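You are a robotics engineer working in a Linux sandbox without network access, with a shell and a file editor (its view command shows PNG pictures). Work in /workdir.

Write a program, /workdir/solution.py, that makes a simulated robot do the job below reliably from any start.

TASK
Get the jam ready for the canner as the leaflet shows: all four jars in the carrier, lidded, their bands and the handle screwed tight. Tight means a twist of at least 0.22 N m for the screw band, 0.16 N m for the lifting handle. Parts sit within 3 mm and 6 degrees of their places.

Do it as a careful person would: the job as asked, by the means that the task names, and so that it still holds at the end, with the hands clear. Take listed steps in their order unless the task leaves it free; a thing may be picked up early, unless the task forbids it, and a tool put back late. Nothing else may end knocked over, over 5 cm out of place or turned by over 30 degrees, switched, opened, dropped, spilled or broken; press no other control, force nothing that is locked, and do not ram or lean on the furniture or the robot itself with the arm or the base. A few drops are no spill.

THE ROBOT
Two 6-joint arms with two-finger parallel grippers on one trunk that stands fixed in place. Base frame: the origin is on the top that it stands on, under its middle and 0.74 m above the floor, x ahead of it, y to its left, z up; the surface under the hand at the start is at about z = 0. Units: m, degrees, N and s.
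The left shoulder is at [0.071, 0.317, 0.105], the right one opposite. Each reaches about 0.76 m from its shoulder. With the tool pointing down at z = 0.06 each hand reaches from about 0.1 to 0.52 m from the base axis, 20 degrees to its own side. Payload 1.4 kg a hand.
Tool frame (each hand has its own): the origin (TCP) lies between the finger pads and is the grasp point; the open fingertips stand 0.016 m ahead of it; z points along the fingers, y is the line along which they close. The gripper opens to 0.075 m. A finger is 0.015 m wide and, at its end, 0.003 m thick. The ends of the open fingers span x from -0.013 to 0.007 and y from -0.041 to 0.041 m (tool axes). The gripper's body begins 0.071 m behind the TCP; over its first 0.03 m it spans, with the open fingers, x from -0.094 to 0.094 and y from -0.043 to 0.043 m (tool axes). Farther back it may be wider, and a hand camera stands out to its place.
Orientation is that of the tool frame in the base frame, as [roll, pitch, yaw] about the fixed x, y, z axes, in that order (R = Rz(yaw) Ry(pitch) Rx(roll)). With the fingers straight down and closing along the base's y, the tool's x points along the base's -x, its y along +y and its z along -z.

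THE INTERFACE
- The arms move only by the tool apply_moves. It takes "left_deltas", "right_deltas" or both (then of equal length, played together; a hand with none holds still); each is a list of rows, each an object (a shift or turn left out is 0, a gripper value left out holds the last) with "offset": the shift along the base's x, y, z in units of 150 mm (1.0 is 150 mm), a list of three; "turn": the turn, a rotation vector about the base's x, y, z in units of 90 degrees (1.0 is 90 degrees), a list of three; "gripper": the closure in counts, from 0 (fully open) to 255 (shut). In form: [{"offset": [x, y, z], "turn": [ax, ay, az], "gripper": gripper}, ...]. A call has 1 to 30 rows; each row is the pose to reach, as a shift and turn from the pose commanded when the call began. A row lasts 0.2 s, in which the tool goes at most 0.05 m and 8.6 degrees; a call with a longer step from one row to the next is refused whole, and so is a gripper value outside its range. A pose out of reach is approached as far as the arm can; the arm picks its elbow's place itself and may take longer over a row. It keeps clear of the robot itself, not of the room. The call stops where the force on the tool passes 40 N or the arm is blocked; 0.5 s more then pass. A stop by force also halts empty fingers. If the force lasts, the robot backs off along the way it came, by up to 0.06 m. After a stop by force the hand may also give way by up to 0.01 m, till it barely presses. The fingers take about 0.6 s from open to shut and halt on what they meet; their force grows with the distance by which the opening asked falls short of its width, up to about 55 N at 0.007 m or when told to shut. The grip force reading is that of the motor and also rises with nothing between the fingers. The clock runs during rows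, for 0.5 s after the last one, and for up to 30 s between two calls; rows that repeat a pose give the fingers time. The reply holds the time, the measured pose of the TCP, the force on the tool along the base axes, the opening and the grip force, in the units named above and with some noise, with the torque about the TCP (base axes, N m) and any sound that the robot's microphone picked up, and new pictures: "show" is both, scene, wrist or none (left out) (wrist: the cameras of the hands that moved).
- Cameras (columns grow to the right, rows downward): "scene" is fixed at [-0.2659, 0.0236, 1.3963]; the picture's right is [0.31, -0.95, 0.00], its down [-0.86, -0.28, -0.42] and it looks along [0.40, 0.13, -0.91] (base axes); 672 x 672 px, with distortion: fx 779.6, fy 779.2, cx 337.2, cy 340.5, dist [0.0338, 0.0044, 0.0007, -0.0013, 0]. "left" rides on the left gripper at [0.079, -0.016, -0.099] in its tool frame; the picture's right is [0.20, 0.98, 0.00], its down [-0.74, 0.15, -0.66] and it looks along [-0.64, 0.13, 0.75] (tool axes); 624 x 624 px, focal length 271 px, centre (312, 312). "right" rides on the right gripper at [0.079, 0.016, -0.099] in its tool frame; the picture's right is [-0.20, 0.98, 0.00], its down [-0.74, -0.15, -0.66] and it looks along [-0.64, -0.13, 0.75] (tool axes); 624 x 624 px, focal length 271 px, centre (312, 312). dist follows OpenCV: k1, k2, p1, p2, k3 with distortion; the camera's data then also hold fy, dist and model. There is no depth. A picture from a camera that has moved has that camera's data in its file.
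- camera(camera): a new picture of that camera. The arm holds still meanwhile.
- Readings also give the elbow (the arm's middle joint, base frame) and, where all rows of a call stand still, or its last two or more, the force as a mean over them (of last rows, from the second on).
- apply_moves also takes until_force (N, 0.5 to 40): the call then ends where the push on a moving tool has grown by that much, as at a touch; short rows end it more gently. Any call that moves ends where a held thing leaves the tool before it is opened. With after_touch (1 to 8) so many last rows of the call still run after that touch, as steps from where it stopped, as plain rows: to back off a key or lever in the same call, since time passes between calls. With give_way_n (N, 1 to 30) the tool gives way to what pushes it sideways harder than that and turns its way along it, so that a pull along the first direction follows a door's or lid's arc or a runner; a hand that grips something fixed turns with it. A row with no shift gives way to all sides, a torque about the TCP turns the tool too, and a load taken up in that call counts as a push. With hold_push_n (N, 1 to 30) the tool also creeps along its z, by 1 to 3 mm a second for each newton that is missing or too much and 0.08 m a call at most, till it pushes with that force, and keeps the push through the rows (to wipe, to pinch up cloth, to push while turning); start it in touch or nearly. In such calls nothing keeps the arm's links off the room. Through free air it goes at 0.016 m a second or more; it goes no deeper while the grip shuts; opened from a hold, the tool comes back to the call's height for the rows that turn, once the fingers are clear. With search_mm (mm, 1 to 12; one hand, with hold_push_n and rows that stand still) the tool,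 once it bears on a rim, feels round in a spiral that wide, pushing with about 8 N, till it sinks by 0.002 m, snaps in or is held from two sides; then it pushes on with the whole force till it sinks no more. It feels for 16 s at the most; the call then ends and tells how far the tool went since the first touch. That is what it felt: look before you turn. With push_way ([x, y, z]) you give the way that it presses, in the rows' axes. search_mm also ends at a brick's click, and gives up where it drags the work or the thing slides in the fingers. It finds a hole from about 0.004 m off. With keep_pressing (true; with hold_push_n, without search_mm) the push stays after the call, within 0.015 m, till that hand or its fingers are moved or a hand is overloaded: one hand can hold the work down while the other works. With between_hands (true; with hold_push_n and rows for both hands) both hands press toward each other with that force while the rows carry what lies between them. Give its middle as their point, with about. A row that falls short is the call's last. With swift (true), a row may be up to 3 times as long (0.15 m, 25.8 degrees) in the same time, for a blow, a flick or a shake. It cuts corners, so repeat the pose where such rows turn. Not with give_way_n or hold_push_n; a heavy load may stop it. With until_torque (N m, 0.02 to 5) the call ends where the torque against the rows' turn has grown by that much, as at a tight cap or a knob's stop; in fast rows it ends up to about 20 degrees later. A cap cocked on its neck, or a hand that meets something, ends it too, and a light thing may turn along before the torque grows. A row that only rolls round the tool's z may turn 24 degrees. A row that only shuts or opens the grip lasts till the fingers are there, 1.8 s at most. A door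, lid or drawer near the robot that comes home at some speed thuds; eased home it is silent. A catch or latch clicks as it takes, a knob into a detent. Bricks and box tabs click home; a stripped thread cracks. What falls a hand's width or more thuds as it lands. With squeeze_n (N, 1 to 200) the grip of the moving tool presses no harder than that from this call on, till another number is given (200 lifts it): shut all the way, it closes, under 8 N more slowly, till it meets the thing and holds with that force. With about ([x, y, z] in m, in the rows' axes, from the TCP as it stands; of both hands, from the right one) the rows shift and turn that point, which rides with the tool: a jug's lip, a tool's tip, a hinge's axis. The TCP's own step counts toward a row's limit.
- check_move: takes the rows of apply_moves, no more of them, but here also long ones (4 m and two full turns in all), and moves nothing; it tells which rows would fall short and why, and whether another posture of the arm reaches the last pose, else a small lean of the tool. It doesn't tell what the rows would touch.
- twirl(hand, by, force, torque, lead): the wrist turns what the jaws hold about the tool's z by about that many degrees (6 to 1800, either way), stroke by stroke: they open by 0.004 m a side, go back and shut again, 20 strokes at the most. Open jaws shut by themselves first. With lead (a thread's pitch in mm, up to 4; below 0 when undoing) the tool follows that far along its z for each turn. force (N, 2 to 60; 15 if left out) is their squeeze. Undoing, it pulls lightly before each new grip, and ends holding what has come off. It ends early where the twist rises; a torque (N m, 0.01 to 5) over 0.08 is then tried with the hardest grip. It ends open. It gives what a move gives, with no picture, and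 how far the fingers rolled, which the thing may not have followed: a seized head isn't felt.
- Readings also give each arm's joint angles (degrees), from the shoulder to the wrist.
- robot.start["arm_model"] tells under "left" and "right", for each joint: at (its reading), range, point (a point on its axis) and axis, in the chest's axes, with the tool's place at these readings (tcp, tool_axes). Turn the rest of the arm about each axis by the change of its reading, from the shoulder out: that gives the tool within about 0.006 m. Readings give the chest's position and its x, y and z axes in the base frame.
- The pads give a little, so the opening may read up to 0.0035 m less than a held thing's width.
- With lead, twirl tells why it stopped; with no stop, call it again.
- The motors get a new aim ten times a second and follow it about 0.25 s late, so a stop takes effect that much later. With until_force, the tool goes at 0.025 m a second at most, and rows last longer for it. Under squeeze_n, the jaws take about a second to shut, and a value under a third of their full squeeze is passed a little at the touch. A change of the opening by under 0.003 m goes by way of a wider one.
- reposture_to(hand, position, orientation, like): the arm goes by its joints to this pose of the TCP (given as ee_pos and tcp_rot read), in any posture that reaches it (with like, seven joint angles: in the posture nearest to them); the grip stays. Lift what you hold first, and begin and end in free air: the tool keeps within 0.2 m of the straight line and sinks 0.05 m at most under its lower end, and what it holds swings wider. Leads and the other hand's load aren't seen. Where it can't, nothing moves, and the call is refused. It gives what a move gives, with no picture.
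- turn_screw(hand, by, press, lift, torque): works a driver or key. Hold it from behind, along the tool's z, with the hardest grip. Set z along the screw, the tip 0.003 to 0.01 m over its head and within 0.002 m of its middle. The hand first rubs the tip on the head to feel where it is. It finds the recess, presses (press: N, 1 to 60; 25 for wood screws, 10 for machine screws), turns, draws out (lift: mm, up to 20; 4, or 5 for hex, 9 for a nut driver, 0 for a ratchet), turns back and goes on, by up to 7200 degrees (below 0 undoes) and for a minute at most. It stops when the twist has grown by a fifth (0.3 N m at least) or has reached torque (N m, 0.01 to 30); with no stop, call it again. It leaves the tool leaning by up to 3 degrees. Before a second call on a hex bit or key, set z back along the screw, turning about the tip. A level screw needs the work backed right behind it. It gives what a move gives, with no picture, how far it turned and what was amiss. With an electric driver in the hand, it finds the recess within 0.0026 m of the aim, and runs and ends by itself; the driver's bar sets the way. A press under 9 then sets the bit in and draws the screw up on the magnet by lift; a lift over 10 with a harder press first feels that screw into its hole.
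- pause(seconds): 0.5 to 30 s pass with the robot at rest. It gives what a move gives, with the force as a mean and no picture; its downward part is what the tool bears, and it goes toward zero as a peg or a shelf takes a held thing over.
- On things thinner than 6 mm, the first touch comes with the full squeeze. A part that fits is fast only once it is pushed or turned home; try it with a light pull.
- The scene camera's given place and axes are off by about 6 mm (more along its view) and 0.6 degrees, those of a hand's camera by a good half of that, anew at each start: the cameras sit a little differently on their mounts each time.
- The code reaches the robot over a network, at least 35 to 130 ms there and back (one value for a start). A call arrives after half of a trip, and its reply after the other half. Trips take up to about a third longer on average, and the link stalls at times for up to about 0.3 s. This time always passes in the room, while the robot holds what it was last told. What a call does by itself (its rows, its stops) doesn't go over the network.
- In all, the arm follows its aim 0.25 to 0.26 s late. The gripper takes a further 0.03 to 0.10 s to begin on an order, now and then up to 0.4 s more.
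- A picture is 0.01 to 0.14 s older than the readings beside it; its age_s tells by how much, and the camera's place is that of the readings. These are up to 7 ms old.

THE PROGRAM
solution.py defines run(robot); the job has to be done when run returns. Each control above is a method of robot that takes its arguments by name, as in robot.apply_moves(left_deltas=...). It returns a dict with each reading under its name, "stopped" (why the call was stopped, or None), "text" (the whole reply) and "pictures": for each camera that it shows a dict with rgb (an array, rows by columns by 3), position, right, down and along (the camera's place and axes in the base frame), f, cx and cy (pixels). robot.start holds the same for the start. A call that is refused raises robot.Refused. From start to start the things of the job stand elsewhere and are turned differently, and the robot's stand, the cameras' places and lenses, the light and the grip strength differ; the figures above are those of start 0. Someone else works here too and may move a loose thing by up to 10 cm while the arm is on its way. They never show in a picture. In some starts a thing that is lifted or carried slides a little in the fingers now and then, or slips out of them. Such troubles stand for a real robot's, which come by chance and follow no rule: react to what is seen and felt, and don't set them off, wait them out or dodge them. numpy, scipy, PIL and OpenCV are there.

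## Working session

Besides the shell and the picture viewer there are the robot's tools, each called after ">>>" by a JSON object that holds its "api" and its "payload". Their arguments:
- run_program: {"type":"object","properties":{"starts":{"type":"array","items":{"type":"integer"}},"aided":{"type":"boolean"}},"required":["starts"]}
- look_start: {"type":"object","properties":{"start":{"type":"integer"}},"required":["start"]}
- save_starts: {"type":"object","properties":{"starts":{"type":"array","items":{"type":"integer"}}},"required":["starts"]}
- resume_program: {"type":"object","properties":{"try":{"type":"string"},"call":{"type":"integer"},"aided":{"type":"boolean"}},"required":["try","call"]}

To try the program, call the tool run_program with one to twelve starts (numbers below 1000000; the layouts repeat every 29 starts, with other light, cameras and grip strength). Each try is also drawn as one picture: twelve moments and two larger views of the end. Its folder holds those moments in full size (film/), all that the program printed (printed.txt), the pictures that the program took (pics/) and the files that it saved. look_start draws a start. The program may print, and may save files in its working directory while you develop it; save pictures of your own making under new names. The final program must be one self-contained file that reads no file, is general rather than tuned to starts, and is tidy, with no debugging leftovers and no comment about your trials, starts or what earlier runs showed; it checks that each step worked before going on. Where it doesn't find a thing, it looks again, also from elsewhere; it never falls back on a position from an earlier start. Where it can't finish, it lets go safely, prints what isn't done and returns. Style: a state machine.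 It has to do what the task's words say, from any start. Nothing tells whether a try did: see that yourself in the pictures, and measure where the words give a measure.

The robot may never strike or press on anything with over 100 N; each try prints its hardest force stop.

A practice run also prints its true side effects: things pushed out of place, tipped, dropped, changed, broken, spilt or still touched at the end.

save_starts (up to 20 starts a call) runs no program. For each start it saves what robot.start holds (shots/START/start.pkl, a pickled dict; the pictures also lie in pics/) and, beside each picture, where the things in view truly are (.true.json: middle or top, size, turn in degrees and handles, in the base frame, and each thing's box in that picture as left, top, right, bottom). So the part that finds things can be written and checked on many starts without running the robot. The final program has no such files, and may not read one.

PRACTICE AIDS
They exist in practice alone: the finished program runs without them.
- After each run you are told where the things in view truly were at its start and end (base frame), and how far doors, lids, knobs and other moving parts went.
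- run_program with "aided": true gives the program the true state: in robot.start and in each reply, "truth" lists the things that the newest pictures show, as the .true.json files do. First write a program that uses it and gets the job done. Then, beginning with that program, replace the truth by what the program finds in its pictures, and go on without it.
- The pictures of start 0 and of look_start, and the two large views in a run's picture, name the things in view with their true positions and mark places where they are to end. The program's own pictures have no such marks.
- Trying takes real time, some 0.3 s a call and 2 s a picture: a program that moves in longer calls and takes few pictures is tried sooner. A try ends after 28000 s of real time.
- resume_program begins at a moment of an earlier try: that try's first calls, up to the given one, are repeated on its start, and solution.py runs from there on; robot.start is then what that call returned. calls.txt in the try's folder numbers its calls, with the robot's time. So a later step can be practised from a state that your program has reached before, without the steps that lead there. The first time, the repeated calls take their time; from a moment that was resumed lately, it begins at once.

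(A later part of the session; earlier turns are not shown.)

>>> {"api": "run_program", "payload": {"starts": [118,119,122,124,126,128,130,131,134,136,141,143], "aided": true}}

```text
start 118: the program ran to its end; ended at 801 s after 192 calls; force stops 0; side effects: none; picture: runs/037_start118/film.png
truly, at the start (base frame, m): jar carrier middle [0.387, 0.202, 0.013], turned -93.0 degrees; jam jar middle [0.171, 0.24, 0.035], turned -83.0 degrees; jar lid middle [0.24, -0.074, 0.008], turned 85.0 degrees; jam jar middle [0.205, 0.419, 0.035], turned 110.0 degrees; jar lid middle [0.228, -0.307, 0.008], turned -157.0 degrees; jam jar middle [0.31, 0.426, 0.035], turned -21.0 degrees; jar lid middle [0.453, -0.074, 0.008], turned 14.0 degrees; jam jar middle [0.22, 0.592, 0.035], turned 156.0 degrees; jar lid middle [0.458, 0.004, 0.008], turned 11.0 degrees; screw band middle [0.334, -0.124, 0.011], turned 158.0 degrees; screw band middle [0.299, -0.253, 0.011], turned -90.0 degrees; screw band middle [0.243, 0.008, 0.011], turned -69.0 degrees; screw band middle [0.379, -0.288, 0.011], turned 154.0 degrees; lifting handle middle [0.569, 0.393, 0.062], turned 81.0 degrees; handle holder middle [0.323, 0.59, 0.014], turned -90.0 degrees; leaflet middle [0.694, 0.129, 0.133], turned -95.0 degrees
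truly, at the end (base frame, m): jar carrier middle [0.387, 0.202, 0.013], turned -93.0 degrees; jam jar middle [0.171, 0.24, 0.035], turned -83.0 degrees; jar lid middle [0.24, -0.074, 0.008], turned 85.0 degrees; jam jar middle [0.351, 0.458, 0.035], turned -29.0 degrees; jar lid middle [0.228, -0.307, 0.008], turned -157.0 degrees; jam jar middle [0.253, 0.493, 0.035], turned -21.0 degrees; jar lid middle [0.453, -0.074, 0.008], turned 14.0 degrees; jam jar middle [0.22, 0.592, 0.035], turned 156.0 degrees; jar lid middle [0.458, 0.004, 0.008], turned 11.0 degrees; screw band middle [0.334, -0.124, 0.011], turned 158.0 degrees; screw band middle [0.299, -0.253, 0.011], turned -90.0 degrees; screw band middle [0.243, 0.008, 0.011], turned -69.0 degrees; screw band middle [0.379, -0.288, 0.011], turned 154.0 degrees; lifting handle middle [0.122, 0.635, 0.012], turned 117.0 degrees; handle holder middle [0.323, 0.59, 0.014], turned -90.0 degrees
approach: the jar isn't where it was
carry: dropped
carry: dropped
No handle is in sight and within reach.
No handle is in sight and within reach.
No handle is in sight and within reach.
Not done: 1 handle(s) not in place

start 119: the program ran to its end; ended at 907 s after 209 calls; force stops 0; side effects: none; picture: runs/037_start119/film.png
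truly, at the start (base frame, m): jar carrier middle [0.343, 0.228, 0.013], turned -124.0 degrees; jam jar middle [0.423, 0.47, 0.035], turned 161.0 degrees; jar lid middle [0.12, -0.125, 0.008], turned 52.0 degrees; jam jar middle [0.226, 0.584, 0.035], turned 34.0 degrees; jar lid middle [0.113, 0.076, 0.008], turned -53.0 degrees; jam jar middle [0.268, 0.422, 0.035], turned 94.0 degrees; jar lid middle [0.361, 0.042, 0.008], turned -176.0 degrees; jam jar middle [0.322, 0.503, 0.035], turned 112.0 degrees; jar lid middle [0.236, -0.052, 0.008], turned 55.0 degrees; screw band middle [0.294, -0.177, 0.011], turned -55.0 degrees; screw band middle [0.473, -0.165, 0.011], turned -180.0 degrees; screw band middle [0.439, -0.043, 0.011], turned -92.0 degrees; screw band middle [0.19, -0.343, 0.011], turned -152.0 degrees; lifting handle middle [0.119, 0.4, 0.062], turned -31.0 degrees; handle holder middle [0.323, 0.59, 0.014], turned -90.0 degrees; leaflet middle [0.683, 0.121, 0.133], turned -93.0 degrees
truly, at the end (base frame, m): jar carrier middle [0.343, 0.228, 0.013], turned -124.0 degrees; jam jar middle [0.423, 0.47, 0.035], turned 161.0 degrees; jar lid middle [0.12, -0.125, 0.008], turned 52.0 degrees; jam jar middle [0.226, 0.584, 0.035], turned 34.0 degrees; jar lid middle [0.113, 0.076, 0.008], turned -53.0 degrees; jam jar middle [0.324, -0.4, 0.035], turned -35.0 degrees; jar lid middle [0.361, 0.042, 0.008], turned -176.0 degrees; jam jar middle [0.322, 0.503, 0.035], turned 112.0 degrees; jar lid middle [0.236, -0.052, 0.008], turned 55.0 degrees; screw band middle [0.294, -0.177, 0.011], turned -55.0 degrees; screw band middle [0.473, -0.165, 0.011], turned -180.0 degrees; screw band middle [0.439, -0.043, 0.011], turned -92.0 degrees; screw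 band middle [0.19, -0.343, 0.011], turned -152.0 degrees; lifting handle middle [0.151, -0.032, 0.012], turned -144.0 degrees; handle holder middle [0.323, 0.59, 0.014], turned -90.0 degrees
carry: dropped
carry: dropped
No handle is in sight and within reach.
No handle is in sight and within reach.
No handle is in sight and within reach.
Not done: 1 handle(s) not in place

start 122: the program ran to its end; ended at 602 s after 187 calls; force stops 0; side effects: none; picture: runs/037_start122/film.png
truly, at the start (base frame, m): jar carrier middle [0.331, 0.244, 0.013], turned 95.0 degrees; jam jar middle [0.138, 0.406, 0.035], turned 163.0 degrees; jar lid middle [0.191, -0.232, 0.008], turned -37.0 degrees; jam jar middle [0.487, 0.432, 0.035], turned -85.0 degrees; jar lid middle [0.169, 0.081, 0.008], turned -9.0 degrees; jam jar middle [0.457, 0.571, 0.035], turned -51.0 degrees; jar lid middle [0.405, -0.111, 0.008], turned -139.0 degrees; jam jar middle [0.284, 0.424, 0.035], turned -96.0 degrees; jar lid middle [0.255, -0.152, 0.008], turned -130.0 degrees; screw band middle [0.454, -0.209, 0.011], turned -60.0 degrees; screw band middle [0.246, -0.003, 0.011], turned 39.0 degrees; screw band middle [0.394, 0.055, 0.011], turned 125.0 degrees; screw band middle [0.16, -0.124, 0.011], turned 121.0 degrees; lifting handle middle [0.119, 0.496, 0.062], turned 105.0 degrees; handle holder middle [0.323, 0.59, 0.014], turned -90.0 degrees
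truly, at the end (base frame, m): jar carrier middle [0.331, 0.244, 0.013], turned 95.0 degrees; jam jar middle [0.138, 0.406, 0.035], turned 163.0 degrees; jar lid middle [0.191, -0.232, 0.008], turned -37.0 degrees; jam jar middle [0.373, 0.294, 0.04], turned -22.0 degrees; jar lid middle [0.169, 0.081, 0.008], turned -9.0 degrees; jam jar middle [0.457, 0.571, 0.035], turned -51.0 degrees; jar lid middle [0.405, -0.111, 0.008], turned -139.0 degrees; jam jar middle [0.381, 0.202, 0.04], turned -139.0 degrees; jar lid middle [0.255, -0.152, 0.008], turned -130.0 degrees; screw band middle [0.454, -0.209, 0.011], turned -60.0 degrees; screw band middle [0.246, -0.003, 0.011], turned 39.0 degrees; screw band middle [0.394, 0.055, 0.011], turned 125.0 degrees; screw band middle [0.16, -0.124, 0.011], turned 121.0 degrees; lifting handle middle [0.095, 0.581, 0.012], turned -154.0 degrees; handle holder middle [0.323, 0.59, 0.014], turned -90.0 degrees
carry: dropped
approach: the jar isn't where it was
carry: dropped
No handle is in sight and within reach.
No handle is in sight and within reach.
No handle is in sight and within reach.
Not done: 1 handle(s) not in place

start 124: the program ran to its end; ended at 438 s after 118 calls; force stops 0; side effects: none; picture: runs/037_start124/film.png
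truly, at the start (base frame, m): jar carrier middle [0.396, 0.284, 0.013], turned -167.0 degrees; jam jar middle [0.273, 0.508, 0.035], turned -118.0 degrees; jar lid middle [0.173, 0.145, 0.008], turned -178.0 degrees; jam jar middle [0.218, 0.723, 0.035], turned -34.0 degrees; jar lid middle [0.337, -0.223, 0.008], turned -73.0 degrees; jam jar middle [0.172, 0.509, 0.035], turned -99.0 degrees; jar lid middle [0.154, 0.009, 0.008], turned -47.0 degrees; jam jar middle [0.519, 0.62, 0.035], turned -71.0 degrees; jar lid middle [0.486, 0.094, 0.008], turned 67.0 degrees; screw band middle [0.292, -0.13, 0.011], turned -27.0 degrees; screw band middle [0.45, 0.007, 0.011], turned -116.0 degrees; screw band middle [0.365, -0.001, 0.011], turned 32.0 degrees; screw band middle [0.174, -0.085, 0.011], turned 132.0 degrees; lifting handle middle [0.396, 0.444, 0.062], turned 74.0 degrees; leaflet middle [0.678, 0.28, 0.133], turned -98.0 degrees; handle holder middle [0.323, 0.69, 0.014], turned -90.0 degrees
truly, at the end (base frame, m): jar carrier middle [0.396, 0.284, 0.013], turned -167.0 degrees; jam jar middle [0.268, 0.414, 0.035], turned -70.0 degrees; jar lid middle [0.173, 0.145, 0.008], turned -178.0 degrees; jam jar middle [0.218, 0.723, 0.035], turned -34.0 degrees; jar lid middle [0.337, -0.223, 0.008], turned -73.0 degrees; jam jar middle [0.172, 0.509, 0.035], turned -99.0 degrees; jar lid middle [0.154, 0.009, 0.008], turned -47.0 degrees; jam jar middle [0.519, 0.62, 0.035], turned -71.0 degrees; jar lid middle [0.486, 0.094, 0.008], turned 67.0 degrees; screw band middle [0.292, -0.13, 0.011], turned -27.0 degrees; screw band middle [0.45, 0.007, 0.011], turned -116.0 degrees; screw band middle [0.365, -0.001, 0.011], turned 32.0 degrees; screw band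 middle [0.174, -0.085, 0.011], turned 132.0 degrees; lifting handle middle [0.245, 0.052, 0.012], turned -13.0 degrees; handle holder middle [0.323, 0.69, 0.014], turned -90.0 degrees
carry: dropped
carry: dropped
No handle is in sight and within reach.
No handle is in sight and within reach.
No handle is in sight and within reach.
Not done: 1 handle(s) not in place

start 126: the program ran to its end; ended at 603 s after 159 calls; force stops 0; side effects: none; picture: runs/037_start126/film.png
truly, at the start (base frame, m): jar carrier middle [0.387, 0.204, 0.013], turned -94.0 degrees; jam jar middle [0.218, 0.233, 0.035], turned 56.0 degrees; jar lid middle [0.386, -0.086, 0.008], turned -146.0 degrees; jam jar middle [0.214, 0.438, 0.035], turned -127.0 degrees; jar lid middle [0.156, 0.096, 0.008], turned 102.0 degrees; jam jar middle [0.466, 0.523, 0.035], turned 120.0 degrees; jar lid middle [0.137, -0.143, 0.008], turned 113.0 degrees; jam jar middle [0.459, 0.414, 0.035], turned -119.0 degrees; jar lid middle [0.47, -0.018, 0.008], turned -53.0 degrees; screw band middle [0.184, 0.001, 0.011], turned 165.0 degrees; screw band middle [0.411, -0.259, 0.011], turned -67.0 degrees; screw band middle [0.298, 0.039, 0.011], turned 112.0 degrees; screw band middle [0.23, -0.119, 0.011], turned -71.0 degrees; lifting handle middle [0.298, 0.356, 0.062], turned -136.0 degrees; handle holder middle [0.323, 0.59, 0.014], turned -90.0 degrees; leaflet middle [0.674, 0.112, 0.133], turned -92.0 degrees
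truly, at the end (base frame, m): jar carrier middle [0.387, 0.204, 0.013], turned -94.0 degrees; jam jar middle [0.218, 0.232, 0.035], turned 56.0 degrees; jar lid middle [0.386, -0.086, 0.008], turned -146.0 degrees; jar lid middle [0.156, 0.096, 0.008], turned 102.0 degrees; jam jar middle [0.466, 0.523, 0.035], turned 120.0 degrees; jar lid middle [0.137, -0.143, 0.008], turned 113.0 degrees; jam jar middle [0.105, 0.588, 0.035], turned 168.0 degrees; jar lid middle [0.47, -0.018, 0.008], turned -53.0 degrees; screw band middle [0.184, 0.001, 0.011], turned 165.0 degrees; screw band middle [0.411, -0.259, 0.011], turned -67.0 degrees; screw band middle [0.298, 0.039, 0.011], turned 112.0 degrees; screw band middle [0.23, -0.119, 0.011], turned -71.0 degrees; lifting handle middle [0.249, 0.285, 0.012], turned 116.0 degrees; handle holder middle [0.323, 0.59, 0.014], turned -90.0 degrees
carry: dropped
approach: the jar isn't where it was
approach: the jar isn't where it was
No handle is in sight and within reach.
No handle is in sight and within reach.
approach: the handle isn't where it was
No handle is in sight and within reach.
Not done: 1 handle(s) not in place

start 128: the program ran to its end; ended at 543 s after 143 calls; force stops 0; side effects: none; picture: runs/037_start128/film.png
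truly, at the start (base frame, m): jar carrier middle [0.364, 0.301, 0.013], turned -105.0 degrees; jam jar middle [0.492, 0.562, 0.035], turned -157.0 degrees; jar lid middle [0.277, -0.137, 0.008], turned 125.0 degrees; jam jar middle [0.155, 0.493, 0.035], turned -50.0 degrees; jar lid middle [0.535, -0.111, 0.008], turned 70.0 degrees; jam jar middle [0.32, 0.484, 0.035], turned -133.0 degrees; jar lid middle [0.407, 0.095, 0.008], turned 141.0 degrees; jam jar middle [0.085, 0.581, 0.035], turned 72.0 degrees; jar lid middle [0.288, -0.011, 0.008], turned 147.0 degrees; screw band middle [0.151, -0.029, 0.011], turned -91.0 degrees; screw band middle [0.458, -0.019, 0.011], turned -116.0 degrees; screw band middle [0.35, -0.092, 0.011], turned -179.0 degrees; screw band middle [0.218, 0.111, 0.011], turned 42.0 degrees; lifting handle middle [0.272, 0.802, 0.062], turned 107.0 degrees; leaflet middle [0.689, 0.344, 0.133], turned -87.0 degrees; handle holder middle [0.323, 0.69, 0.014], turned -90.0 degrees
truly, at the end (base frame, m): jar carrier middle [0.364, 0.301, 0.013], turned -105.0 degrees; jam jar middle [0.492, 0.562, 0.035], turned -157.0 degrees; jar lid middle [0.277, -0.137, 0.008], turned 125.0 degrees; jam jar middle [0.31, 0.124, 0.035], turned 55.0 degrees; jar lid middle [0.535, -0.111, 0.008], turned 70.0 degrees; jam jar middle [0.387, 0.473, 0.035], turned -124.0 degrees; jar lid middle [0.407, 0.095, 0.008], turned 141.0 degrees; jar lid middle [0.288, -0.011, 0.008], turned 147.0 degrees; screw band middle [0.151, -0.029, 0.011], turned -91.0 degrees; screw band middle [0.458, -0.019, 0.011], turned -116.0 degrees; screw band middle [0.35, -0.092, 0.011], turned -179.0 degrees; screw band middle [0.218, 0.111, 0.011], turned 42.0 degrees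; lifting handle middle [0.218, 0.496, 0.012], turned 40.0 degrees; handle holder middle [0.323, 0.69, 0.014], turned -90.0 degrees
approach: the jar isn't where it was
carry: dropped
carry: dropped
No handle is in sight and within reach.
No handle is in sight and within reach.
approach: the handle isn't where it was
No handle is in sight and within reach.
Not done: 1 handle(s) not in place

start 130: the program ran to its end; ended at 447 s after 123 calls; force stops 0; side effects: none; picture: runs/037_start130/film.png
truly, at the start (base frame, m): jar carrier middle [0.386, 0.19, 0.013], turned 178.0 degrees; jam jar middle [0.448, 0.466, 0.035], turned -2.0 degrees; jar lid middle [0.127, -0.028, 0.008], turned -6.0 degrees; jam jar middle [0.434, 0.616, 0.035], turned 172.0 degrees; jar lid middle [0.169, 0.127, 0.008], turned -168.0 degrees; jam jar middle [0.109, 0.485, 0.035], turned 129.0 degrees; jar lid middle [0.158, 0.205, 0.008], turned -13.0 degrees; jam jar middle [0.475, 0.358, 0.035], turned -9.0 degrees; jar lid middle [0.454, -0.147, 0.008], turned 117.0 degrees; screw band middle [0.35, -0.265, 0.011], turned 180.0 degrees; screw band middle [0.311, 0.012, 0.011], turned -52.0 degrees; screw band middle [0.421, 0.016, 0.011], turned -15.0 degrees; screw band middle [0.245, -0.185, 0.011], turned -140.0 degrees; lifting handle middle [0.205, 0.386, 0.062], turned 19.0 degrees; leaflet middle [0.668, 0.269, 0.133], turned -88.0 degrees; handle holder middle [0.323, 0.59, 0.014], turned -90.0 degrees
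truly, at the end (base frame, m): jar carrier middle [0.386, 0.19, 0.013], turned 178.0 degrees; jam jar middle [0.448, 0.466, 0.035], turned -2.0 degrees; jar lid middle [0.127, -0.028, 0.008], turned -6.0 degrees; jam jar middle [0.434, 0.616, 0.035], turned 172.0 degrees; jar lid middle [0.169, 0.127, 0.008], turned -168.0 degrees; jam jar middle [0.109, 0.485, 0.035], turned 129.0 degrees; jam jar middle [0.231, 0.06, 0.035], turned 139.0 degrees; jar lid middle [0.454, -0.147, 0.008], turned 117.0 degrees; screw band middle [0.35, -0.265, 0.011], turned 180.0 degrees; screw band middle [0.311, 0.012, 0.011], turned -52.0 degrees; screw band middle [0.421, 0.016, 0.011], turned -15.0 degrees; screw band middle [0.245, -0.185, 0.011], turned -140.0 degrees; lifting handle middle [0.032, 0.598, 0.012], turned 48.0 degrees; handle holder middle [0.323, 0.59, 0.014], turned -90.0 degrees
carry: dropped
approach: the jar isn't where it was
carry: dropped
Not done: 1 handle(s) not in place

start 131: the program ran to its end; ended at 394 s after 117 calls; force stops 0; side effects: none; picture: runs/037_start131/film.png
truly, at the start (base frame, m): jar carrier middle [0.372, 0.212, 0.013], turned -106.0 degrees; jam jar middle [0.484, 0.539, 0.035], turned -128.0 degrees; jar lid middle [0.223, -0.183, 0.008], turned 36.0 degrees; jam jar middle [0.191, 0.598, 0.035], turned 130.0 degrees; jar lid middle [0.194, 0.008, 0.008], turned -125.0 degrees; jam jar middle [0.181, 0.433, 0.035], turned -2.0 degrees; jar lid middle [0.108, -0.001, 0.008], turned -169.0 degrees; jam jar middle [0.362, 0.451, 0.035], turned -83.0 degrees; jar lid middle [0.329, -0.087, 0.008], turned -95.0 degrees; screw band middle [0.402, 0.007, 0.011], turned 47.0 degrees; screw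 band middle [0.498, -0.266, 0.011], turned 138.0 degrees; screw band middle [0.328, -0.21, 0.011], turned -160.0 degrees; screw band middle [0.536, -0.093, 0.011], turned -10.0 degrees; lifting handle middle [0.329, 0.699, 0.062], turned 27.0 degrees; leaflet middle [0.684, 0.29, 0.133], turned -87.0 degrees; handle holder middle [0.323, 0.59, 0.014], turned -90.0 degrees
truly, at the end (base frame, m): jar carrier middle [0.372, 0.212, 0.013], turned -106.0 degrees; jam jar middle [0.484, 0.539, 0.035], turned -128.0 degrees; jar lid middle [0.223, -0.183, 0.008], turned 36.0 degrees; jam jar middle [0.191, 0.598, 0.035], turned 130.0 degrees; jar lid middle [0.194, 0.008, 0.008], turned -125.0 degrees; jam jar middle [0.181, 0.433, 0.035], turned -2.0 degrees; jar lid middle [0.108, -0.001, 0.008], turned -169.0 degrees; jam jar middle [0.265, -0.435, 0.035], turned 68.0 degrees; jar lid middle [0.329, -0.087, 0.008], turned -95.0 degrees; screw band middle [0.402, 0.007, 0.011], turned 47.0 degrees; screw band middle [0.498, -0.266, 0.011], turned 138.0 degrees; screw band middle [0.328, -0.21, 0.011], turned -160.0 degrees; screw band middle [0.536, -0.093, 0.011], turned -10.0 degrees; lifting handle middle [0.382, 0.41, 0.012], turned -142.0 degrees; handle holder middle [0.323, 0.59, 0.014], turned -90.0 degrees
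carry: dropped
carry: dropped
No handle is in sight and within reach.
No handle is in sight and within reach.
No handle is in sight and within reach.
Not done: 1 handle(s) not in place

start 134: the program ran to its end; ended at 404 s after 105 calls; force stops 0; side effects: none; picture: runs/037_start134/film.png
truly, at the start (base frame, m): jar carrier middle [0.38, 0.19, 0.013], turned -167.0 degrees; jar lid middle [0.347, -0.208, 0.008], turned -1.0 degrees; jam jar middle [0.435, 0.412, 0.035], turned 132.0 degrees; jar lid middle [0.132, -0.19, 0.008], turned -146.0 degrees; jam jar middle [0.196, 0.29, 0.035], turned 153.0 degrees; jar lid middle [0.27, 0.004, 0.008], turned -149.0 degrees; jam jar middle [0.3, 0.385, 0.035], turned -104.0 degrees; jar lid middle [0.438, -0.038, 0.008], turned 66.0 degrees; screw band middle [0.359, -0.078, 0.011], turned 87.0 degrees; screw band middle [0.309, -0.286, 0.011], turned -105.0 degrees; screw band middle [0.116, 0.107, 0.011], turned -43.0 degrees; screw band middle [0.176, -0.073, 0.011], turned -139.0 degrees; lifting handle middle [0.221, 0.692, 0.062], turned 48.0 degrees; leaflet middle [0.672, 0.148, 0.133], turned -80.0 degrees; handle holder middle [0.323, 0.59, 0.014], turned -90.0 degrees
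truly, at the end (base frame, m): jar carrier middle [0.38, 0.19, 0.013], turned -167.0 degrees; jam jar middle [0.224, 0.499, 0.035], turned 54.0 degrees; jar lid middle [0.347, -0.208, 0.008], turned -1.0 degrees; jam jar middle [0.435, 0.412, 0.035], turned 132.0 degrees; jar lid middle [0.132, -0.19, 0.008], turned -146.0 degrees; jam jar middle [0.196, 0.29, 0.035], turned 153.0 degrees; jar lid middle [0.27, 0.004, 0.008], turned -149.0 degrees; jam jar middle [0.279, -0.415, 0.035], turned 110.0 degrees; jar lid middle [0.438, -0.038, 0.008], turned 66.0 degrees; screw band middle [0.359, -0.078, 0.011], turned 87.0 degrees; screw band middle [0.309, -0.286, 0.011], turned -105.0 degrees; screw band middle [0.116, 0.107, 0.011], turned -43.0 degrees; screw band middle [0.176, -0.073, 0.011], turned -139.0 degrees; lifting handle middle [0.148, 0.579, 0.012], turned 8.0 degrees; handle holder middle [0.323, 0.59, 0.014], turned -90.0 degrees
carry: dropped
carry: dropped
No handle is in sight and within reach.
No handle is in sight and within reach.
No handle is in sight and within reach.
Not done: 1 handle(s) not in place

start 136: the program ran to its end; ended at 339 s after 103 calls; force stops 0; side effects: none; picture: runs/037_start136/film.png
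truly, at the start (base frame, m): jar carrier middle [0.286, 0.195, 0.013], turned 2.0 degrees; jam jar middle [0.457, 0.222, 0.035], turned 67.0 degrees; jar lid middle [0.437, -0.179, 0.008], turned -124.0 degrees; jam jar middle [0.283, 0.38, 0.035], turned 91.0 degrees; jar lid middle [0.168, -0.317, 0.008], turned -83.0 degrees; jam jar middle [0.462, 0.055, 0.035], turned -58.0 degrees; jar lid middle [0.208, -0.034, 0.008], turned 176.0 degrees; jam jar middle [0.376, 0.381, 0.035], turned 90.0 degrees; jar lid middle [0.123, -0.134, 0.008], turned 105.0 degrees; screw band middle [0.451, -0.352, 0.011], turned -55.0 degrees; screw band middle [0.395, -0.073, 0.011], turned 164.0 degrees; screw band middle [0.354, -0.262, 0.011], turned 127.0 degrees; lifting handle middle [0.227, 0.467, 0.062], turned 152.0 degrees; handle holder middle [0.323, 0.49, 0.014], turned -90.0 degrees; leaflet middle [0.658, 0.208, 0.133], turned -81.0 degrees
truly, at the end (base frame, m): jar carrier middle [0.286, 0.195, 0.013], turned 2.0 degrees; jam jar middle [0.152, 0.524, 0.035], turned -96.0 degrees; jar lid middle [0.437, -0.179, 0.008], turned -124.0 degrees; jam jar middle [0.283, 0.38, 0.035], turned 91.0 degrees; jar lid middle [0.168, -0.317, 0.008], turned -83.0 degrees; jam jar middle [0.462, 0.055, 0.035], turned -58.0 degrees; jar lid middle [0.208, -0.034, 0.008], turned 176.0 degrees; jam jar middle [0.376, 0.381, 0.035], turned 90.0 degrees; jar lid middle [0.123, -0.134, 0.008], turned 105.0 degrees; screw band middle [0.262, -0.16, 0.011], turned 131.0 degrees; screw band middle [0.451, -0.352, 0.011], turned -55.0 degrees; screw band middle [0.395, -0.073, 0.011], turned 164.0 degrees; screw band middle [0.354, -0.262, 0.011], turned 127.0 degrees; lifting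 handle middle [0.175, 0.638, 0.012], turned -127.0 degrees; handle holder middle [0.323, 0.49, 0.014], turned -90.0 degrees
carry: dropped
carry: dropped
No handle is in sight and within reach.
No handle is in sight and within reach.
No handle is in sight and within reach.
Not done: 1 handle(s) not in place

start 141: the program ran to its end; ended at 351 s after 112 calls; force stops 0; side effects: none; picture: runs/037_start141/film.png
truly, at the start (base frame, m): jar carrier middle [0.399, 0.243, 0.013], turned -173.0 degrees; jam jar middle [0.156, 0.374, 0.035], turned 15.0 degrees; jar lid middle [0.303, -0.153, 0.008], turned -13.0 degrees; jam jar middle [0.209, 0.202, 0.035], turned 39.0 degrees; jar lid middle [0.133, -0.072, 0.008], turned -113.0 degrees; jam jar middle [0.234, 0.64, 0.035], turned 23.0 degrees; jar lid middle [0.336, 0.032, 0.008], turned 106.0 degrees; jam jar middle [0.321, 0.456, 0.035], turned -4.0 degrees; jar lid middle [0.305, -0.061, 0.008], turned -169.0 degrees; screw band middle [0.26, 0.008, 0.011], turned 0.0 degrees; screw band middle [0.158, -0.254, 0.011], turned -48.0 degrees; screw band middle [0.454, -0.015, 0.011], turned -89.0 degrees; screw band middle [0.334, -0.343, 0.011], turned 26.0 degrees; lifting handle middle [0.444, 0.554, 0.062], turned -130.0 degrees; handle holder middle [0.323, 0.59, 0.014], turned -90.0 degrees; leaflet middle [0.696, 0.144, 0.133], turned -85.0 degrees
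truly, at the end (base frame, m): jar carrier middle [0.399, 0.243, 0.013], turned -173.0 degrees; jam jar middle [0.156, 0.374, 0.035], turned 15.0 degrees; jar lid middle [0.303, -0.153, 0.008], turned -13.0 degrees; jam jar middle [0.209, 0.202, 0.035], turned 39.0 degrees; jar lid middle [0.133, -0.072, 0.008], turned -113.0 degrees; jam jar middle [0.234, 0.64, 0.035], turned 23.0 degrees; jar lid middle [0.336, 0.032, 0.008], turned 106.0 degrees; jam jar middle [0.355, 0.116, 0.027], turned -31.0 degrees; jar lid middle [0.305, -0.061, 0.008], turned -169.0 degrees; screw band middle [0.26, 0.008, 0.011], turned 0.0 degrees; screw band middle [0.158, -0.254, 0.011], turned -48.0 degrees; screw band middle [0.454, -0.015, 0.011], turned -89.0 degrees; screw band middle [0.334, -0.343, 0.011], turned 26.0 degrees; lifting handle middle [0.444, 0.554, 0.062], turned -130.0 degrees; leaflet middle [0.696, 0.144, 0.133], turned -85.0 degrees
carry: dropped
carry: no clear route for the left arm
carry: no clear route for the left arm
carry: no clear route for the left arm
carry: no clear route for the left arm
carry: no clear route for the left arm
carry: no clear route for the left arm
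carry: no clear route for the left arm
carry: no clear route for the left arm
carry: no clear route for the left arm
carry: no clear route for the left arm
carry: no clear route for the left arm
carry: no clear route for the left arm
carry: no clear route for the left arm
carry: no clear route for the left arm
carry: no clear route for the left arm
carry: no clear route for the left arm
carry: no clear route for the left arm
carry: no clear route for the left arm
carry: no clear route for the left arm
carry: no clear route for the left arm
carry: no clear route for the left arm
carry: no clear route for the left arm
carry: no clear route for the left arm
carry: no clear route for the left arm
carry: no clear route for the left arm
carry: no clear route for the left arm
carry: no clear route for the left arm
carry: no clear route for the left arm
carry: no clear route for the left arm
carry: no clear route for the left arm
carry: no clear route for the left arm
carry: no clear route for the left arm
carry: no clear route for the left arm
carry: no clear route for the left arm
carry: no clear route for the left arm
carry: no clear route for the left arm
carry: no clear route for the left arm
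Not done: 4 jar(s) not in place, 4 lid(s) not in place, 4 band(s) not in place, 1 handle(s) not in place

start 143: the program ran to its end; ended at 435 s after 116 calls; force stops 0; side effects: none; picture: runs/037_start143/film.png
truly, at the start (base frame, m): jar carrier middle [0.294, 0.09, 0.013], turned -98.0 degrees; jam jar middle [0.45, 0.458, 0.035], turned -77.0 degrees; jar lid middle [0.283, -0.247, 0.008], turned -45.0 degrees; jam jar middle [0.396, 0.338, 0.035], turned 40.0 degrees; jar lid middle [0.376, -0.328, 0.008], turned -171.0 degrees; jam jar middle [0.269, 0.368, 0.035], turned 47.0 degrees; jar lid middle [0.288, -0.354, 0.008], turned 6.0 degrees; jam jar middle [0.201, 0.487, 0.035], turned -71.0 degrees; jar lid middle [0.347, -0.088, 0.008], turned -91.0 degrees; screw band middle [0.142, -0.107, 0.011], turned -123.0 degrees; screw band middle [0.427, -0.098, 0.011], turned -156.0 degrees; screw band middle [0.374, -0.217, 0.011], turned -19.0 degrees; screw band middle [0.504, -0.275, 0.011], turned -173.0 degrees; lifting handle middle [0.419, 0.248, 0.062], turned -64.0 degrees; handle holder middle [0.323, 0.49, 0.014], turned -90.0 degrees; leaflet middle [0.622, 0.011, 0.133], turned -103.0 degrees
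truly, at the end (base frame, m): jar carrier middle [0.294, 0.09, 0.013], turned -98.0 degrees; jam jar middle [0.45, 0.458, 0.035], turned -77.0 degrees; jar lid middle [0.283, -0.247, 0.008], turned -45.0 degrees; jam jar middle [0.396, 0.338, 0.035], turned 40.0 degrees; jar lid middle [0.376, -0.328, 0.008], turned -171.0 degrees; jam jar middle [0.115, 0.606, 0.035], turned -169.0 degrees; jar lid middle [0.288, -0.354, 0.008], turned 6.0 degrees; jar lid middle [0.347, -0.088, 0.008], turned -91.0 degrees; screw band middle [0.142, -0.107, 0.011], turned -123.0 degrees; screw band middle [0.427, -0.098, 0.011], turned -156.0 degrees; screw band middle [0.374, -0.217, 0.011], turned -19.0 degrees; screw band middle [0.504, -0.275, 0.011], turned -173.0 degrees; lifting handle middle [0.305, 0.225, 0.015], turned -31.0 degrees; handle holder middle [0.323, 0.49, 0.014], turned -90.0 degrees
carry: dropped
carry: dropped
Not done: 1 handle(s) not in place
```

```bash
cd /workdir/runs; cp /workdir/dev/sol_036.py /workdir/solution.py; for s in 118 119 122 126; do echo "#### $s"; sed -n '/dropped/,$p' 037_start$s/out.txt | grep -v "settle\|text" | cut -c1-210 | head -90; done
```

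```text
#### 118
!! carry: dropped
      match 56 jar [100.7 581.4] 62 0.8
      match 56 jar [112.1 597.6] 53 0.58
      match 56 jar [299. 669.] 140 0.42
      match 57 jar [ 85.7 556.6] 239 0.89
      match 57 jar [267.3 490.7] 359 0.7
[57 210s] recover -> choose
   FALLEN jar [ 85.7 556.6] 239 0.89
   TRUE [('jam jar', array([ 96., 566.,  27.]), 90, 149.0)]
[57 210s] choose === jar left lean -45 from [ 85.7 556.6] r258 roll 335 to None [344. 460.] r326 roll -100 stroke None 0.0 cost 7.3
   tip 0.0 pick lean 45.0
      match 59 jar [ 85.7 556.6] 239 0.83
      match 59 jar [270. 615.] 304 0.4
      match 59 jar [292.5 509. ] 19 0.55
      match 59 jar [266.8 502. ] 194 0.58
      match 59 jar [104.5 586.5] 57 0.63
      match 60 jar [ 85.7 556.6] 240 0.77
      match 60 jar [107.3 595.6] 65 0.46
      match 60 jar [206.5 584. ] 225 0.43
[60 222s] approach seen-true [-10.3  -9.4  -9.3]
[64 232s] grasp 
[65 234s] lift w 0.0536 grip [-1.  -0.   4.4] tilt [-0.   0.1] sd [0.8 0.3 1.5] held True abs [14.5 27.4 35.3] truetilt 89
[68 246s] carry w 0.0536 grip [-1.8  0.   7.5] tilt [0.2 0.7] sd [0.7 0.2 0.9] held True abs [-6.6  0.8 -2. ] truetilt 2
[71 250s] place off [ 0.1 -1.1 -2.2] F [-1.1 -1.1  3.4] -> release
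[73 252s] release 
[74 255s] check 
   TRUE []
   RESULT jar True
[74 255s] choose === handle left lean 35 from [564.7 392.9] r513 roll -30 to 0 [384.5 201.1] r339 roll 14 stroke [ 80. -80.  10. -80.] 0 cost 1.5
   tip 0.0 pick lean 35.0
[79 273s] approach seen-true [-2.   2.6  0. ]
[81 277s] grasp 
[82 279s] lift w 0.0308 grip [-0.9 -0.1  2.6] tilt [ 0.5 -0.2] sd [0.9 0.3 2. ] held True abs [-3.5  0.5 -0.9] truetilt 1
!! carry: dropped
[90 301s] recover -> choose
   TRUE [('lifting handle', array([122., 635.,  12.]), 85, 117.0)]
[90 301s] choose 
      match 104 handle [  86.7 -372. ] 208 0.64
      match 107 handle [ 52.5 211.5] 283 0.43
[136 521s] survey 
   l [ 0.3 -0.  -0.1  3.   1.2 -5.9] [-3.   1.4 -0.7  3.   2.3 -4.2] sd [0.3 0.1 0.2 0.1 0.  0.2] [3.4 2.6 0.8 0.3 0.5 0.5]
   r [ 0.2  0.8  0.2 -2.6  0.8 -2.1] [ 1.3 -2.  -0.8 -6.4 -1.8  2. ] sd [0.3 0.1 0.4 0.3 0.1 0.3] [2.8 2.7 1.3 0.4 0.8 1. ]
   missing 1 n 12 C [384.9 202.    0. ] leaflet (array([600., 136.,   0.]), np.float64(-5.0))
   TRUE [('lifting handle', array([122., 635.,  12.]), 85, 117.0)]
!! No handle is in sight and within reach.
[136 521s] choose 
      match 142 handle [  86. -365.] 204 0.64
      match 162 handle [ 54.  211.5] 262 0.4
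      match 178 handle [595.7   5. ] 274 0.7
[178 731s] survey 
   l [ 0.3 -0.  -0.   3.   1.2 -5.9] [-2.7  1.7 -1.5  2.9  2.3 -4.2] sd [0.3 0.1 0.2 0.1 0.  0.2] [3.2 2.5 0.6 0.3 0.5 0.4]
   r [ 0.2  0.8  0.1 -2.6  0.8 -2. ] [ 1.4 -1.8 -0.8 -6.5 -1.7  2.3] sd [0.3 0.1 0.3 0.3 0.  0.3] [2.8 2.6 1.2 0.3 0.7 0.8]
   missing 0 n 13 C [384.9 201.9   0. ] leaflet (array([600., 136.,   0.]), np.float64(-5.0))
   FALLEN handle [595.7   5. ] 274 0.7
   TRUE [('lifting handle', array([122., 635.,  12.]), 85, 117.0)]
!! No handle is in sight and within reach.
[178 731s] choose 
      match 191 handle [  86. -372.] 206 0.65
[191 795s] survey 
   l [ 0.3 -0.  -0.   3.   1.2 -5.9] [-3.   1.5 -0.5  2.9  2.3 -4.1] sd [0.3 0.1 0.2 0.1 0.  0.2] [3.1 2.5 0.9 0.2 0.5 0.4]
   r [ 0.1  0.7  0.1 -2.5  0.8 -2. ] [ 1.  -1.6 -0.3 -6.5 -1.7  2.2] sd [0.3 0.1 0.3 0.2 0.  0.3] [2.6 2.5 1.1 0.3 0.7 0.8]
   missing 0 n 13 C [384.7 201.8   0. ] leaflet (array([600., 136.,   0.]), np.float64(-5.0))
   FALLEN handle [  86. -372.] 206 0.65
   TRUE [('lifting handle', array([122., 635.,  12.]), 85, 117.0)]
!! No handle is in sight and within reach.
[191 795s] choose 
[192 801s] finish 
!! Not done: 1 handle(s) not in place
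END calls 192 time 801.2 cpu 139.839731334
#### 119
!! carry: dropped
      match 51 jar [240.5  21.2] 228 0.86
      match 53 jar [240.5  19.7] 228 0.93
[53 195s] recover -> choose
   FALLEN jar [240.5  19.7] 228 0.93
   TRUE [('jam jar', array([247.,  30.,  27.]), 90, -42.0)]
[53 195s] choose === jar right lean -45 from [240.5  19.7] r367 roll 348 to None [ 328. -404.] r287 roll 100 stroke None 0.0 cost 7.6
   tip 0.0 pick lean 45.0
      match 58 jar [239.   20.5] 229 0.85
      match 59 jar [237.5  19. ] 229 0.78
[59 219s] approach seen-true [ -9.5 -11.   -9.3]
[62 227s] grasp 
[63 229s] lift w 0.0532 grip [-1.5 -0.5  7.7] tilt [-0.2  0.6] sd [0.8 0.3 1.2] held True abs [21.4 27.9 32.1] truetilt 89
[65 238s] carry w 0.0532 grip [-1.5 -0.5  9.2] tilt [-0.4  2. ] sd [0.7 0.3 1.1] held True abs [ 2.9 -3.1 -3.1] truetilt 2
[68 242s] place off [-0.8  0.4 -2.3] F [-2.3 -0.2  1.5] -> release
[70 244s] release 
[71 247s] check 
   TRUE []
   RESULT jar True
[71 247s] choose === handle left lean 22 from [112.6 398.5] r112 roll 20 to 0 [338.1 228.7] r287 roll -19 stroke [ 90. -90.   0. -90.] 0 cost 0.7
   tip 0.0 pick lean 22.0
[76 268s] approach seen-true [-5.4 -1.7  0. ]
[78 272s] grasp 
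[79 274s] lift w 0.0308 grip [ 5.4 -0.   6.2] tilt [0.2 1. ] sd [1.  0.3 2. ] held True abs [-5.3 -8.5  8.3] truetilt 1
!! carry: dropped
[88 298s] recover -> choose
   TRUE [('lifting handle', array([151., -32.,  12.]), 85, -144.0)]
[88 298s] choose 
      match 101 handle [  86.7 -363.7] 210 0.55
      match 104 handle [ 47.  205.5] 281 0.65
      match 107 handle [  13.7 -220.3] 276 0.48
      match 108 handle [  80. -384.] 71 0.53
      match 121 handle [592.3   4.7] 221 0.66
[121 460s] survey 
   l [-0.1  0.5  0.3  3.   1.7 -0.5] [-5.5  1.  -1.1 -0.5 -0.8 -2.8] sd [0.3 0.1 0.2 0.2 0.  0.3] [3.5 2.6 0.8 0.3 0.6 0.7]
   r [ 0.4  0.8  0.2  2.4  2.  -0.6] [ 2.3  1.1 -0.8 -4.6 -0.9 -1.8] sd [0.3 0.1 0.2 0.2 0.1 0.3] [2.8 2.7 0.8 0.3 0.5 0.5]
   missing 0 n 13 C [338.7 228.2   0. ] leaflet (array([588., 128.,   0.]), np.float64(-2.5))
   FALLEN handle [592.3   4.7] 221 0.66
   TRUE [('lifting handle', array([151., -32.,  12.]), 85, -144.0)]
!! No handle is in sight and within reach.
[121 460s] choose 
      match 122 handle [ 116.5 -116. ] 141 0.49
      match 134 handle [  86.  -364.5] 210 0.55
      match 137 handle [ 45.8 206. ] 281 0.6
      match 140 handle [  14.5 -218.7] 277 0.48
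      match 141 handle [  80. -387.] 82 0.6
      match 154 handle [592.5   4. ] 219 0.64
      match 161 handle [179.6 -71.3] 311 0.47
[166 684s] survey 
   l [-0.1  0.6  0.4  2.9  1.7 -0.5] [-5.5 -0.1 -0.4 -0.3 -0.8 -3. ] sd [0.3 0.1 0.2 0.2 0.  0.3] [3.3 2.5 0.8 0.2 0.6 0.5]
   r [ 0.3  0.6  0.2  2.5  2.  -0.5] [ 2.5 -1.  -0.1 -4.9 -0.9 -1.2] sd [0.3 0.1 0.2 0.1 0.  0.3] [2.7 2.6 1.  0.3 0.5 0.4]
   missing 1 n 12 C [339.2 228.    0. ] leaflet (array([588., 128.,   0.]), np.float64(-2.5))
   TRUE [('lifting handle', array([151., -32.,  12.]), 85, -144.0)]
!! No handle is in sight and within reach.
[166 684s] choose 
      match 172 handle [  86. -366.] 215 0.54
      match 191 handle [ 44.  207.5] 280 0.57
      match 194 handle [  13. -219.] 276 0.49
      match 195 handle [  80.  -387.3] 78 0.59
      match 198 handle [180.2 -72. ] 310 0.51
      match 207 handle [589.6   5.4] 265 0.72
[207 895s] survey 
   l [-0.2  0.6  0.4  2.9  1.7 -0.5] [-4.7  0.7 -0.7 -0.2 -0.8 -2.9] sd [0.3 0.1 0.2 0.2 0.  0.3] [3.1 2.4 0.7 0.2 0.6 0.5]
   r [ 0.3  0.6  0.3  2.5  1.9 -0.6] [ 1.9 -0.7  0.5 -4.9 -1.  -0.9] sd [0.3 0.1 0.2 0.1 0.  0.3] [2.7 2.5 1.  0.2 0.5 0.4]
   missing 0 n 13 C [339.5 228.1   0. ] leaflet (array([588., 128.,   0.]), np.float64(-2.5))
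   FALLEN handle [589.6   5.4] 265 0.72
   TRUE [('lifting handle', array([151., -32.,  12.]), 85, -144.0)]
!! No handle is in sight and within reach.
[207 895s] choose 
[209 906s] finish 
!! Not done: 1 handle(s) not in place
END calls 209 time 906.5 cpu 154.170671347
#### 122
!! carry: dropped
      match 59 jar [202. 576.] 125 0.84
      match 60 jar [202.  577.5] 124 0.93
[60 214s] recover -> choose
   FALLEN jar [202.  577.5] 124 0.93
   TRUE [('jam jar', array([201., 566.,  27.]), 90, 35.0)]
[60 214s] choose === jar left lean 105 from [202.  577.5] r312 roll 61 to None [264.  92.] r291 roll 80 stroke None 0.0 cost 40.1
   tip 90.0 pick lean 14.999999999999996
      match 62 jar [201.3 576.8] 124 0.87
      match 63 jar [203.6 576.8] 123 0.85
[63 223s] approach seen-true [ 2.6 10.8 -9.3]
[66 230s] grasp 
[67 232s] lift w 0.0536 grip [-0.3  0.   3.9] tilt [-0.   0.2] sd [0.4 0.2 0.8] held True abs [ 25.9 -25.2  36.3] truetilt 90
[69 242s] carry w 0.0536 grip [-0.   0.   3.4] tilt [-0.1  0.6] sd [0.4 0.2 0.8] held True abs [-26.2 -19.5  34.4] truetilt 89
[72 247s] place off [-37.5 -23.6  42.8] F [-2.7  2.   2.4] -> release
[74 249s] release 
      match 75 jar [262.5  96. ] 34 0.8
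      match 75 jar [140. 485.] 277 0.46
[75 252s] check 
   FALLEN jar [262.5  96. ] 34 0.8
   TRUE [('jam jar', array([253.,  90.,  27.]), 90, -55.0)]
[75 252s] choose === jar left lean 105 from [262.5  96. ] r287 roll 79 to None [168. 588.] r308 roll 80 stroke None 0.0 cost 40.2
   tip 90.0 pick lean 14.999999999999996
      match 77 jar [262.5  96. ] 35 0.91
      match 78 jar [262.5  96. ] 36 0.77
      match 78 jar [141.  393.5] 348 0.62
      match 78 jar [126.  403.5] 179 0.77
[78 262s] approach seen-true [ 9.5  6.  -9.3]
[80 267s] grasp 
[81 269s] lift w 0.0536 grip [-0.3  0.3  4.3] tilt [ 0.4 -0.7] sd [0.4 0.2 0.8] held True abs [-26.4 -18.2  33.1] truetilt 90
[83 280s] carry w 0.0536 grip [-0.3  0.2  3.9] tilt [ 0.6 -0.6] sd [0.4 0.2 0.7] held True abs [ 37.8 -15.2  35.2] truetilt 90
[86 284s] place off [ 37.  -25.4  44.8] F [-1.5 -3.1  5. ] -> release
[88 286s] release 
      match 89 jar [153.  410.2] 102 0.51
      match 89 jar [165.5 584. ] 151 0.83
[89 289s] check 
   FALLEN jar [126.  403.5] 179 0.77
   FALLEN jar [165.5 584. ] 151 0.83
   TRUE [('jam jar', array([168., 577.,  27.]), 90, 61.0)]
[89 289s] choose === jar left lean 55 from [165.5 584. ] r303 roll 81 to None [264.  92.] r291 roll 70 stroke None 0.0 cost 7.4
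   tip 0.0 pick lean -35.0
      match 91 jar [165.5 582.5] 150 0.75
      match 91 jar [336.2 481.8] 154 0.86
      match 92 jar [144.  388.5] 270 0.64
      match 92 jar [167. 584.] 150 0.79
      match 92 jar [337.  481.8] 149 0.84
[92 300s] approach seen-true [-1.   7.  -9.3]
[96 310s] grasp 
[97 312s] lift w 0.0536 grip [1.2 0.3 3.5] tilt [-1.   1.2] sd [0.4 0.2 0.6] held True abs [ 37.4 -14.9  36.9] truetilt 90
[100 323s] carry w 0.0532 grip [1.2 0.2 4. ] tilt [-0.6  0.9] sd [0.3 0.2 0.7] held True abs [ 2.7  1.3 -2.6] truetilt 2
[103 327s] place off [-1.3 -0.4 -2. ] F [0.  1.6 3.1] -> release
[105 329s] release 
      match 106 jar [259.2  87. ] 200 0.53
[106 332s] check 
   FALLEN jar [144.  388.5] 270 0.77
   FALLEN jar [337.  481.8] 149 0.86
   TRUE []
[106 332s] choose 
[108 341s] survey 
   l [ 0.1  0.5  0.1 -0.2 -2.2 -0.1] [ 5.6  0.6 -1.8 -2.4  0.2 -1.3] sd [0.3 0.1 0.2 0.1 0.  0.2] [3.4 2.7 0.5 0.3 0.3 0.5]
   r [ 0.4  0.6  0.6  0.5 -2.7 -1.5] [-0.  -1.  -1.3  0.   3.1 -2. ] sd [0.3 0.3 0.5 0.4 0.1 0.4] [2.9 2.7 1.9 0.8 1.  1.5]
   missing 0 n 13 C [334.9 244.3   0. ] leaflet (array([552., 112.,   0.]), np.float64(0.0))
   FALLEN jar [144.  388.5] 270 0.77
   FALLEN jar [337.  481.8] 149 0.86
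   TRUE []
[108 341s] choose === jar left lean 55 from [337.  481.8] r331 roll 115 to None [120. 636.] r341 roll 50 stroke None 0.0 cost 6.8
   tip 0.0 pick lean -35.0
      match 112 jar [263.7  97.5] 73 0.7
[112 354s] approach seen-true [  6.    2.8 -17.3]
   FALLEN jar [144.  388.5] 270 0.77
   FALLEN jar [263.7  97.5] 73 0.7
   TRUE []
[112 354s] choose === jar left lean -50 from [263.7  97.5] r287 roll 298 to None [232. 492.] r258 roll -110 stroke None 0.0 cost 12.9
   tip 0.0 pick lean 40.0
      match 116 jar [263.7  69. ] 270 0.58
[116 371s] approach seen-true [  2.7 -22.  -17.3]
   FALLEN jar [144.  388.5] 270 0.77
   FALLEN jar [263.7  69. ] 270 0.7
   TRUE []
[116 371s] choose === jar right lean -45 from [263.7  69. ] r421 roll 388 to None [ 344. -356.] r289 roll 100 stroke None 0.0 cost 7.8
   tip 0.0 pick lean 45.0
      match 122 jar [141.  425.2] 97 0.59
      match 122 jar [262.2  90. ] 269 0.54
      match 122 jar [262.3  90.3] 268 0.53
      match 122 jar [146.  393.5] 276 0.58
!! approach: the jar isn't where it was
      match 125 jar [262.7 105.3] 93 0.41
[126 408s] recover -> choose
   FALLEN jar [141.  425.2] 97 0.77
   TRUE []
#### 126
!! carry: dropped
      match 54 jar [199.  627.5] 95 0.82
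      match 55 jar [202.  577.3] 275 0.9
      match 55 jar [207.3 430. ] 130 0.69
[55 209s] recover -> choose
   FALLEN jar [202.  577.3] 275 0.9
   FALLEN jar [207.3 430. ] 130 0.69
   TRUE [('jam jar', array([204., 585.,  27.]), 90, 4.0)]
[55 209s] choose === jar left lean -75 from [202.  577.3] r312 roll 392 to None [344. 444.] r318 roll 80 stroke None 0.0 cost 40.2
   tip -90.0 pick lean 14.999999999999996
      match 57 jar [202.7 577.3] 274 0.9
      match 58 jar [204.2 578. ] 275 0.87
[58 218s] approach seen-true [ 0.2 -7.  -9.3]
[61 226s] grasp 
[62 228s] lift w 0.0534 grip [-0.5 -0.   3.4] tilt [ 0.3 -0.2] sd [0.6 0.2 1.1] held True abs [-5.  37.1 35.9] truetilt 89
[63 233s] carry w 0.0534 grip [-0.5 -0.1  3.7] tilt [ 0.5 -0.4] sd [0.5 0.2 1.1] held True abs [-11.5  36.   34.9] truetilt 90
[66 237s] place off [-14.7  41.   44.7] F [ 0.  -2.   4.2] -> release
[68 240s] release 
      match 69 jar [342.5 441.5] 287 0.88
      match 69 jar [494.7 570.8] 344 0.41
      match 69 handle [132.  355.7] 133 0.49
[69 242s] check 
   FALLEN jar [342.5 441.5] 287 0.88
   TRUE [('jam jar', array([341., 449.,  27.]), 90, 16.0)]
[69 242s] choose === jar left lean 55 from [342.5 441.5] r316 roll 261 to None [104. 588.] r291 roll 50 stroke None 0.0 cost 10.8
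   tip 0.0 pick lean -35.0
      match 73 jar [341.  440.7] 286 0.78
      match 74 jar [335.  457.2] 113 0.84
[74 261s] approach seen-true [-6.   8.2 -9.3]
   FALLEN jar [335.  457.2] 113 0.88
   TRUE [('jam jar', array([341., 449.,  27.]), 90, 16.0), ('lifting handle', array([278., 366.,  60.]), 21, -138.0)]
[74 261s] choose === jar left lean 55 from [335.  457.2] r317 roll 83 to None [104. 588.] r291 roll 50 stroke None 0.0 cost 7.7
   tip 0.0 pick lean -35.0
      match 78 jar [341.7 440.7] 286 0.85
      match 78 jar [219.7 234.5] 54 0.61
      match 78 jar [211.  427.5] 2 0.68
[78 277s] approach seen-true [ 0.7 -8.3 -9.3]
   FALLEN jar [341.7 440.7] 286 0.88
   TRUE [('jam jar', array([341., 449.,  27.]), 90, 16.0), ('lifting handle', array([249., 285.,  12.]), 85, 116.0)]
[78 277s] choose === jar left lean 50 from [341.7 440.7] r315 roll 259 to None [104. 588.] r291 roll 50 stroke None 0.0 cost 11.7
   tip 0.0 pick lean -40.0
      match 82 jar [341.7 440.7] 286 0.81
      match 82 handle [199.  265.3] 47 0.42
      match 83 jar [341.7 441.4] 287 0.8
      match 83 jar [213.5 435.3] 355 0.56
[83 297s] approach seen-true [ 0.7 -7.6 -9.3]
[88 309s] grasp 
[89 312s] lift w 0.0534 grip [ 0.4 -0.2  2.9] tilt [0.6 0.4] sd [0.4 0.2 0.7] held True abs [-11.1  35.6  36.1] truetilt 90
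[92 324s] carry w 0.0534 grip [ 0.1 -0.1  3.6] tilt [0.7 1.9] sd [0.3 0.2 0.6] held True abs [-0.  -0.2  0.7] truetilt 1
[96 330s] place off [-0.3 -0.7 -0.1] F [-1.5 -1.4  7. ] -> release
[98 333s] release 
      match 99 jar [104.  583.5] 327 0.55
[99 335s] check 
   TRUE [('lifting handle', array([249., 285.,  12.]), 85, 116.0)]
[99 335s] choose 
      match 102 handle [ 77.5 228. ] 264 0.72
      match 104 jar [598.  299.5] 87 0.43
      match 104 jar [593.8 281. ] 264 0.43
      match 105 handle [203. 272.] 197 0.5
      match 106 jar [ 97.7 605. ] 100 0.52
      match 110 handle [  78.3 -218. ] 107 0.67
      match 117 handle [  90.3 -229.3] 171 0.52
      match 120 handle [  72.3 -229.3] 114 0.49
      match 125 jar [221. 446.] 262 0.41
      match 125 handle [ 65.5 225.8] 99 0.42
      match 125 handle [ 61.5 211. ] 80 0.48
      match 125 handle [112.2 384.7] 249 0.59
      match 127 jar [216.  431.3] 296 0.77
      match 128 handle [200. 272.] 196 0.58
      match 128 handle [  1.6 394.4] 300 0.4
[128 483s] survey 
   l [ 0.4  0.8 -0.3 -3.2 -0.9 -2.2] [-1.1  2.2 -0.7 -2.9  1.6 -1.6] sd [0.3 0.1 0.2 0.2 0.  0.2] [3.6 2.7 0.7 0.3 0.3 0.5]
   r [ 0.2  1.2  0.2 -3.2  0.6  0.1] [ 1.  -0.8 -3.1 -5.3 -4.3  4. ] sd [0.3 0.1 0.4 0.3 0.1 0.3] [2.9 2.8 1.4 0.5 0.8 1.2]
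   missing 0 n 15 C [386.3 204.9   0. ] leaflet (array([580., 116.,   0.]), np.float64(-2.5))
   FALLEN handle [ 77.5 228. ] 264 0.72
   FALLEN handle [  78.3 -218. ] 107 0.67
   FALLEN jar [216.  431.3] 296 0.77
   TRUE [('lifting handle', array([249., 285.,  12.]), 85, 116.0)]
[128 483s] choose === jar left lean -50 from [216.  431.3] r204 roll 436 to None [344. 460.] r326 roll 100 stroke None 0.0 cost 8.3
   tip 0.0 pick lean 40.0
      match 130 handle [ 77.5 234. ] 274 0.51
!! approach: the jar isn't where it was
      match 133 jar [ 44.7 654.6] 210 0.42
      match 133 jar [194.2 472.5] 46 0.4
      match 133 handle [ 83.5 234. ] 276 0.49
      match 133 handle [ 85.2 348. ] 79 0.44
      match 135 jar [231. 214.] 306 0.56
      match 135 jar [106. 605.] 82 0.88
      match 135 handle [202.5 271.8] 196 0.45
[135 504s] recover -> choose
```

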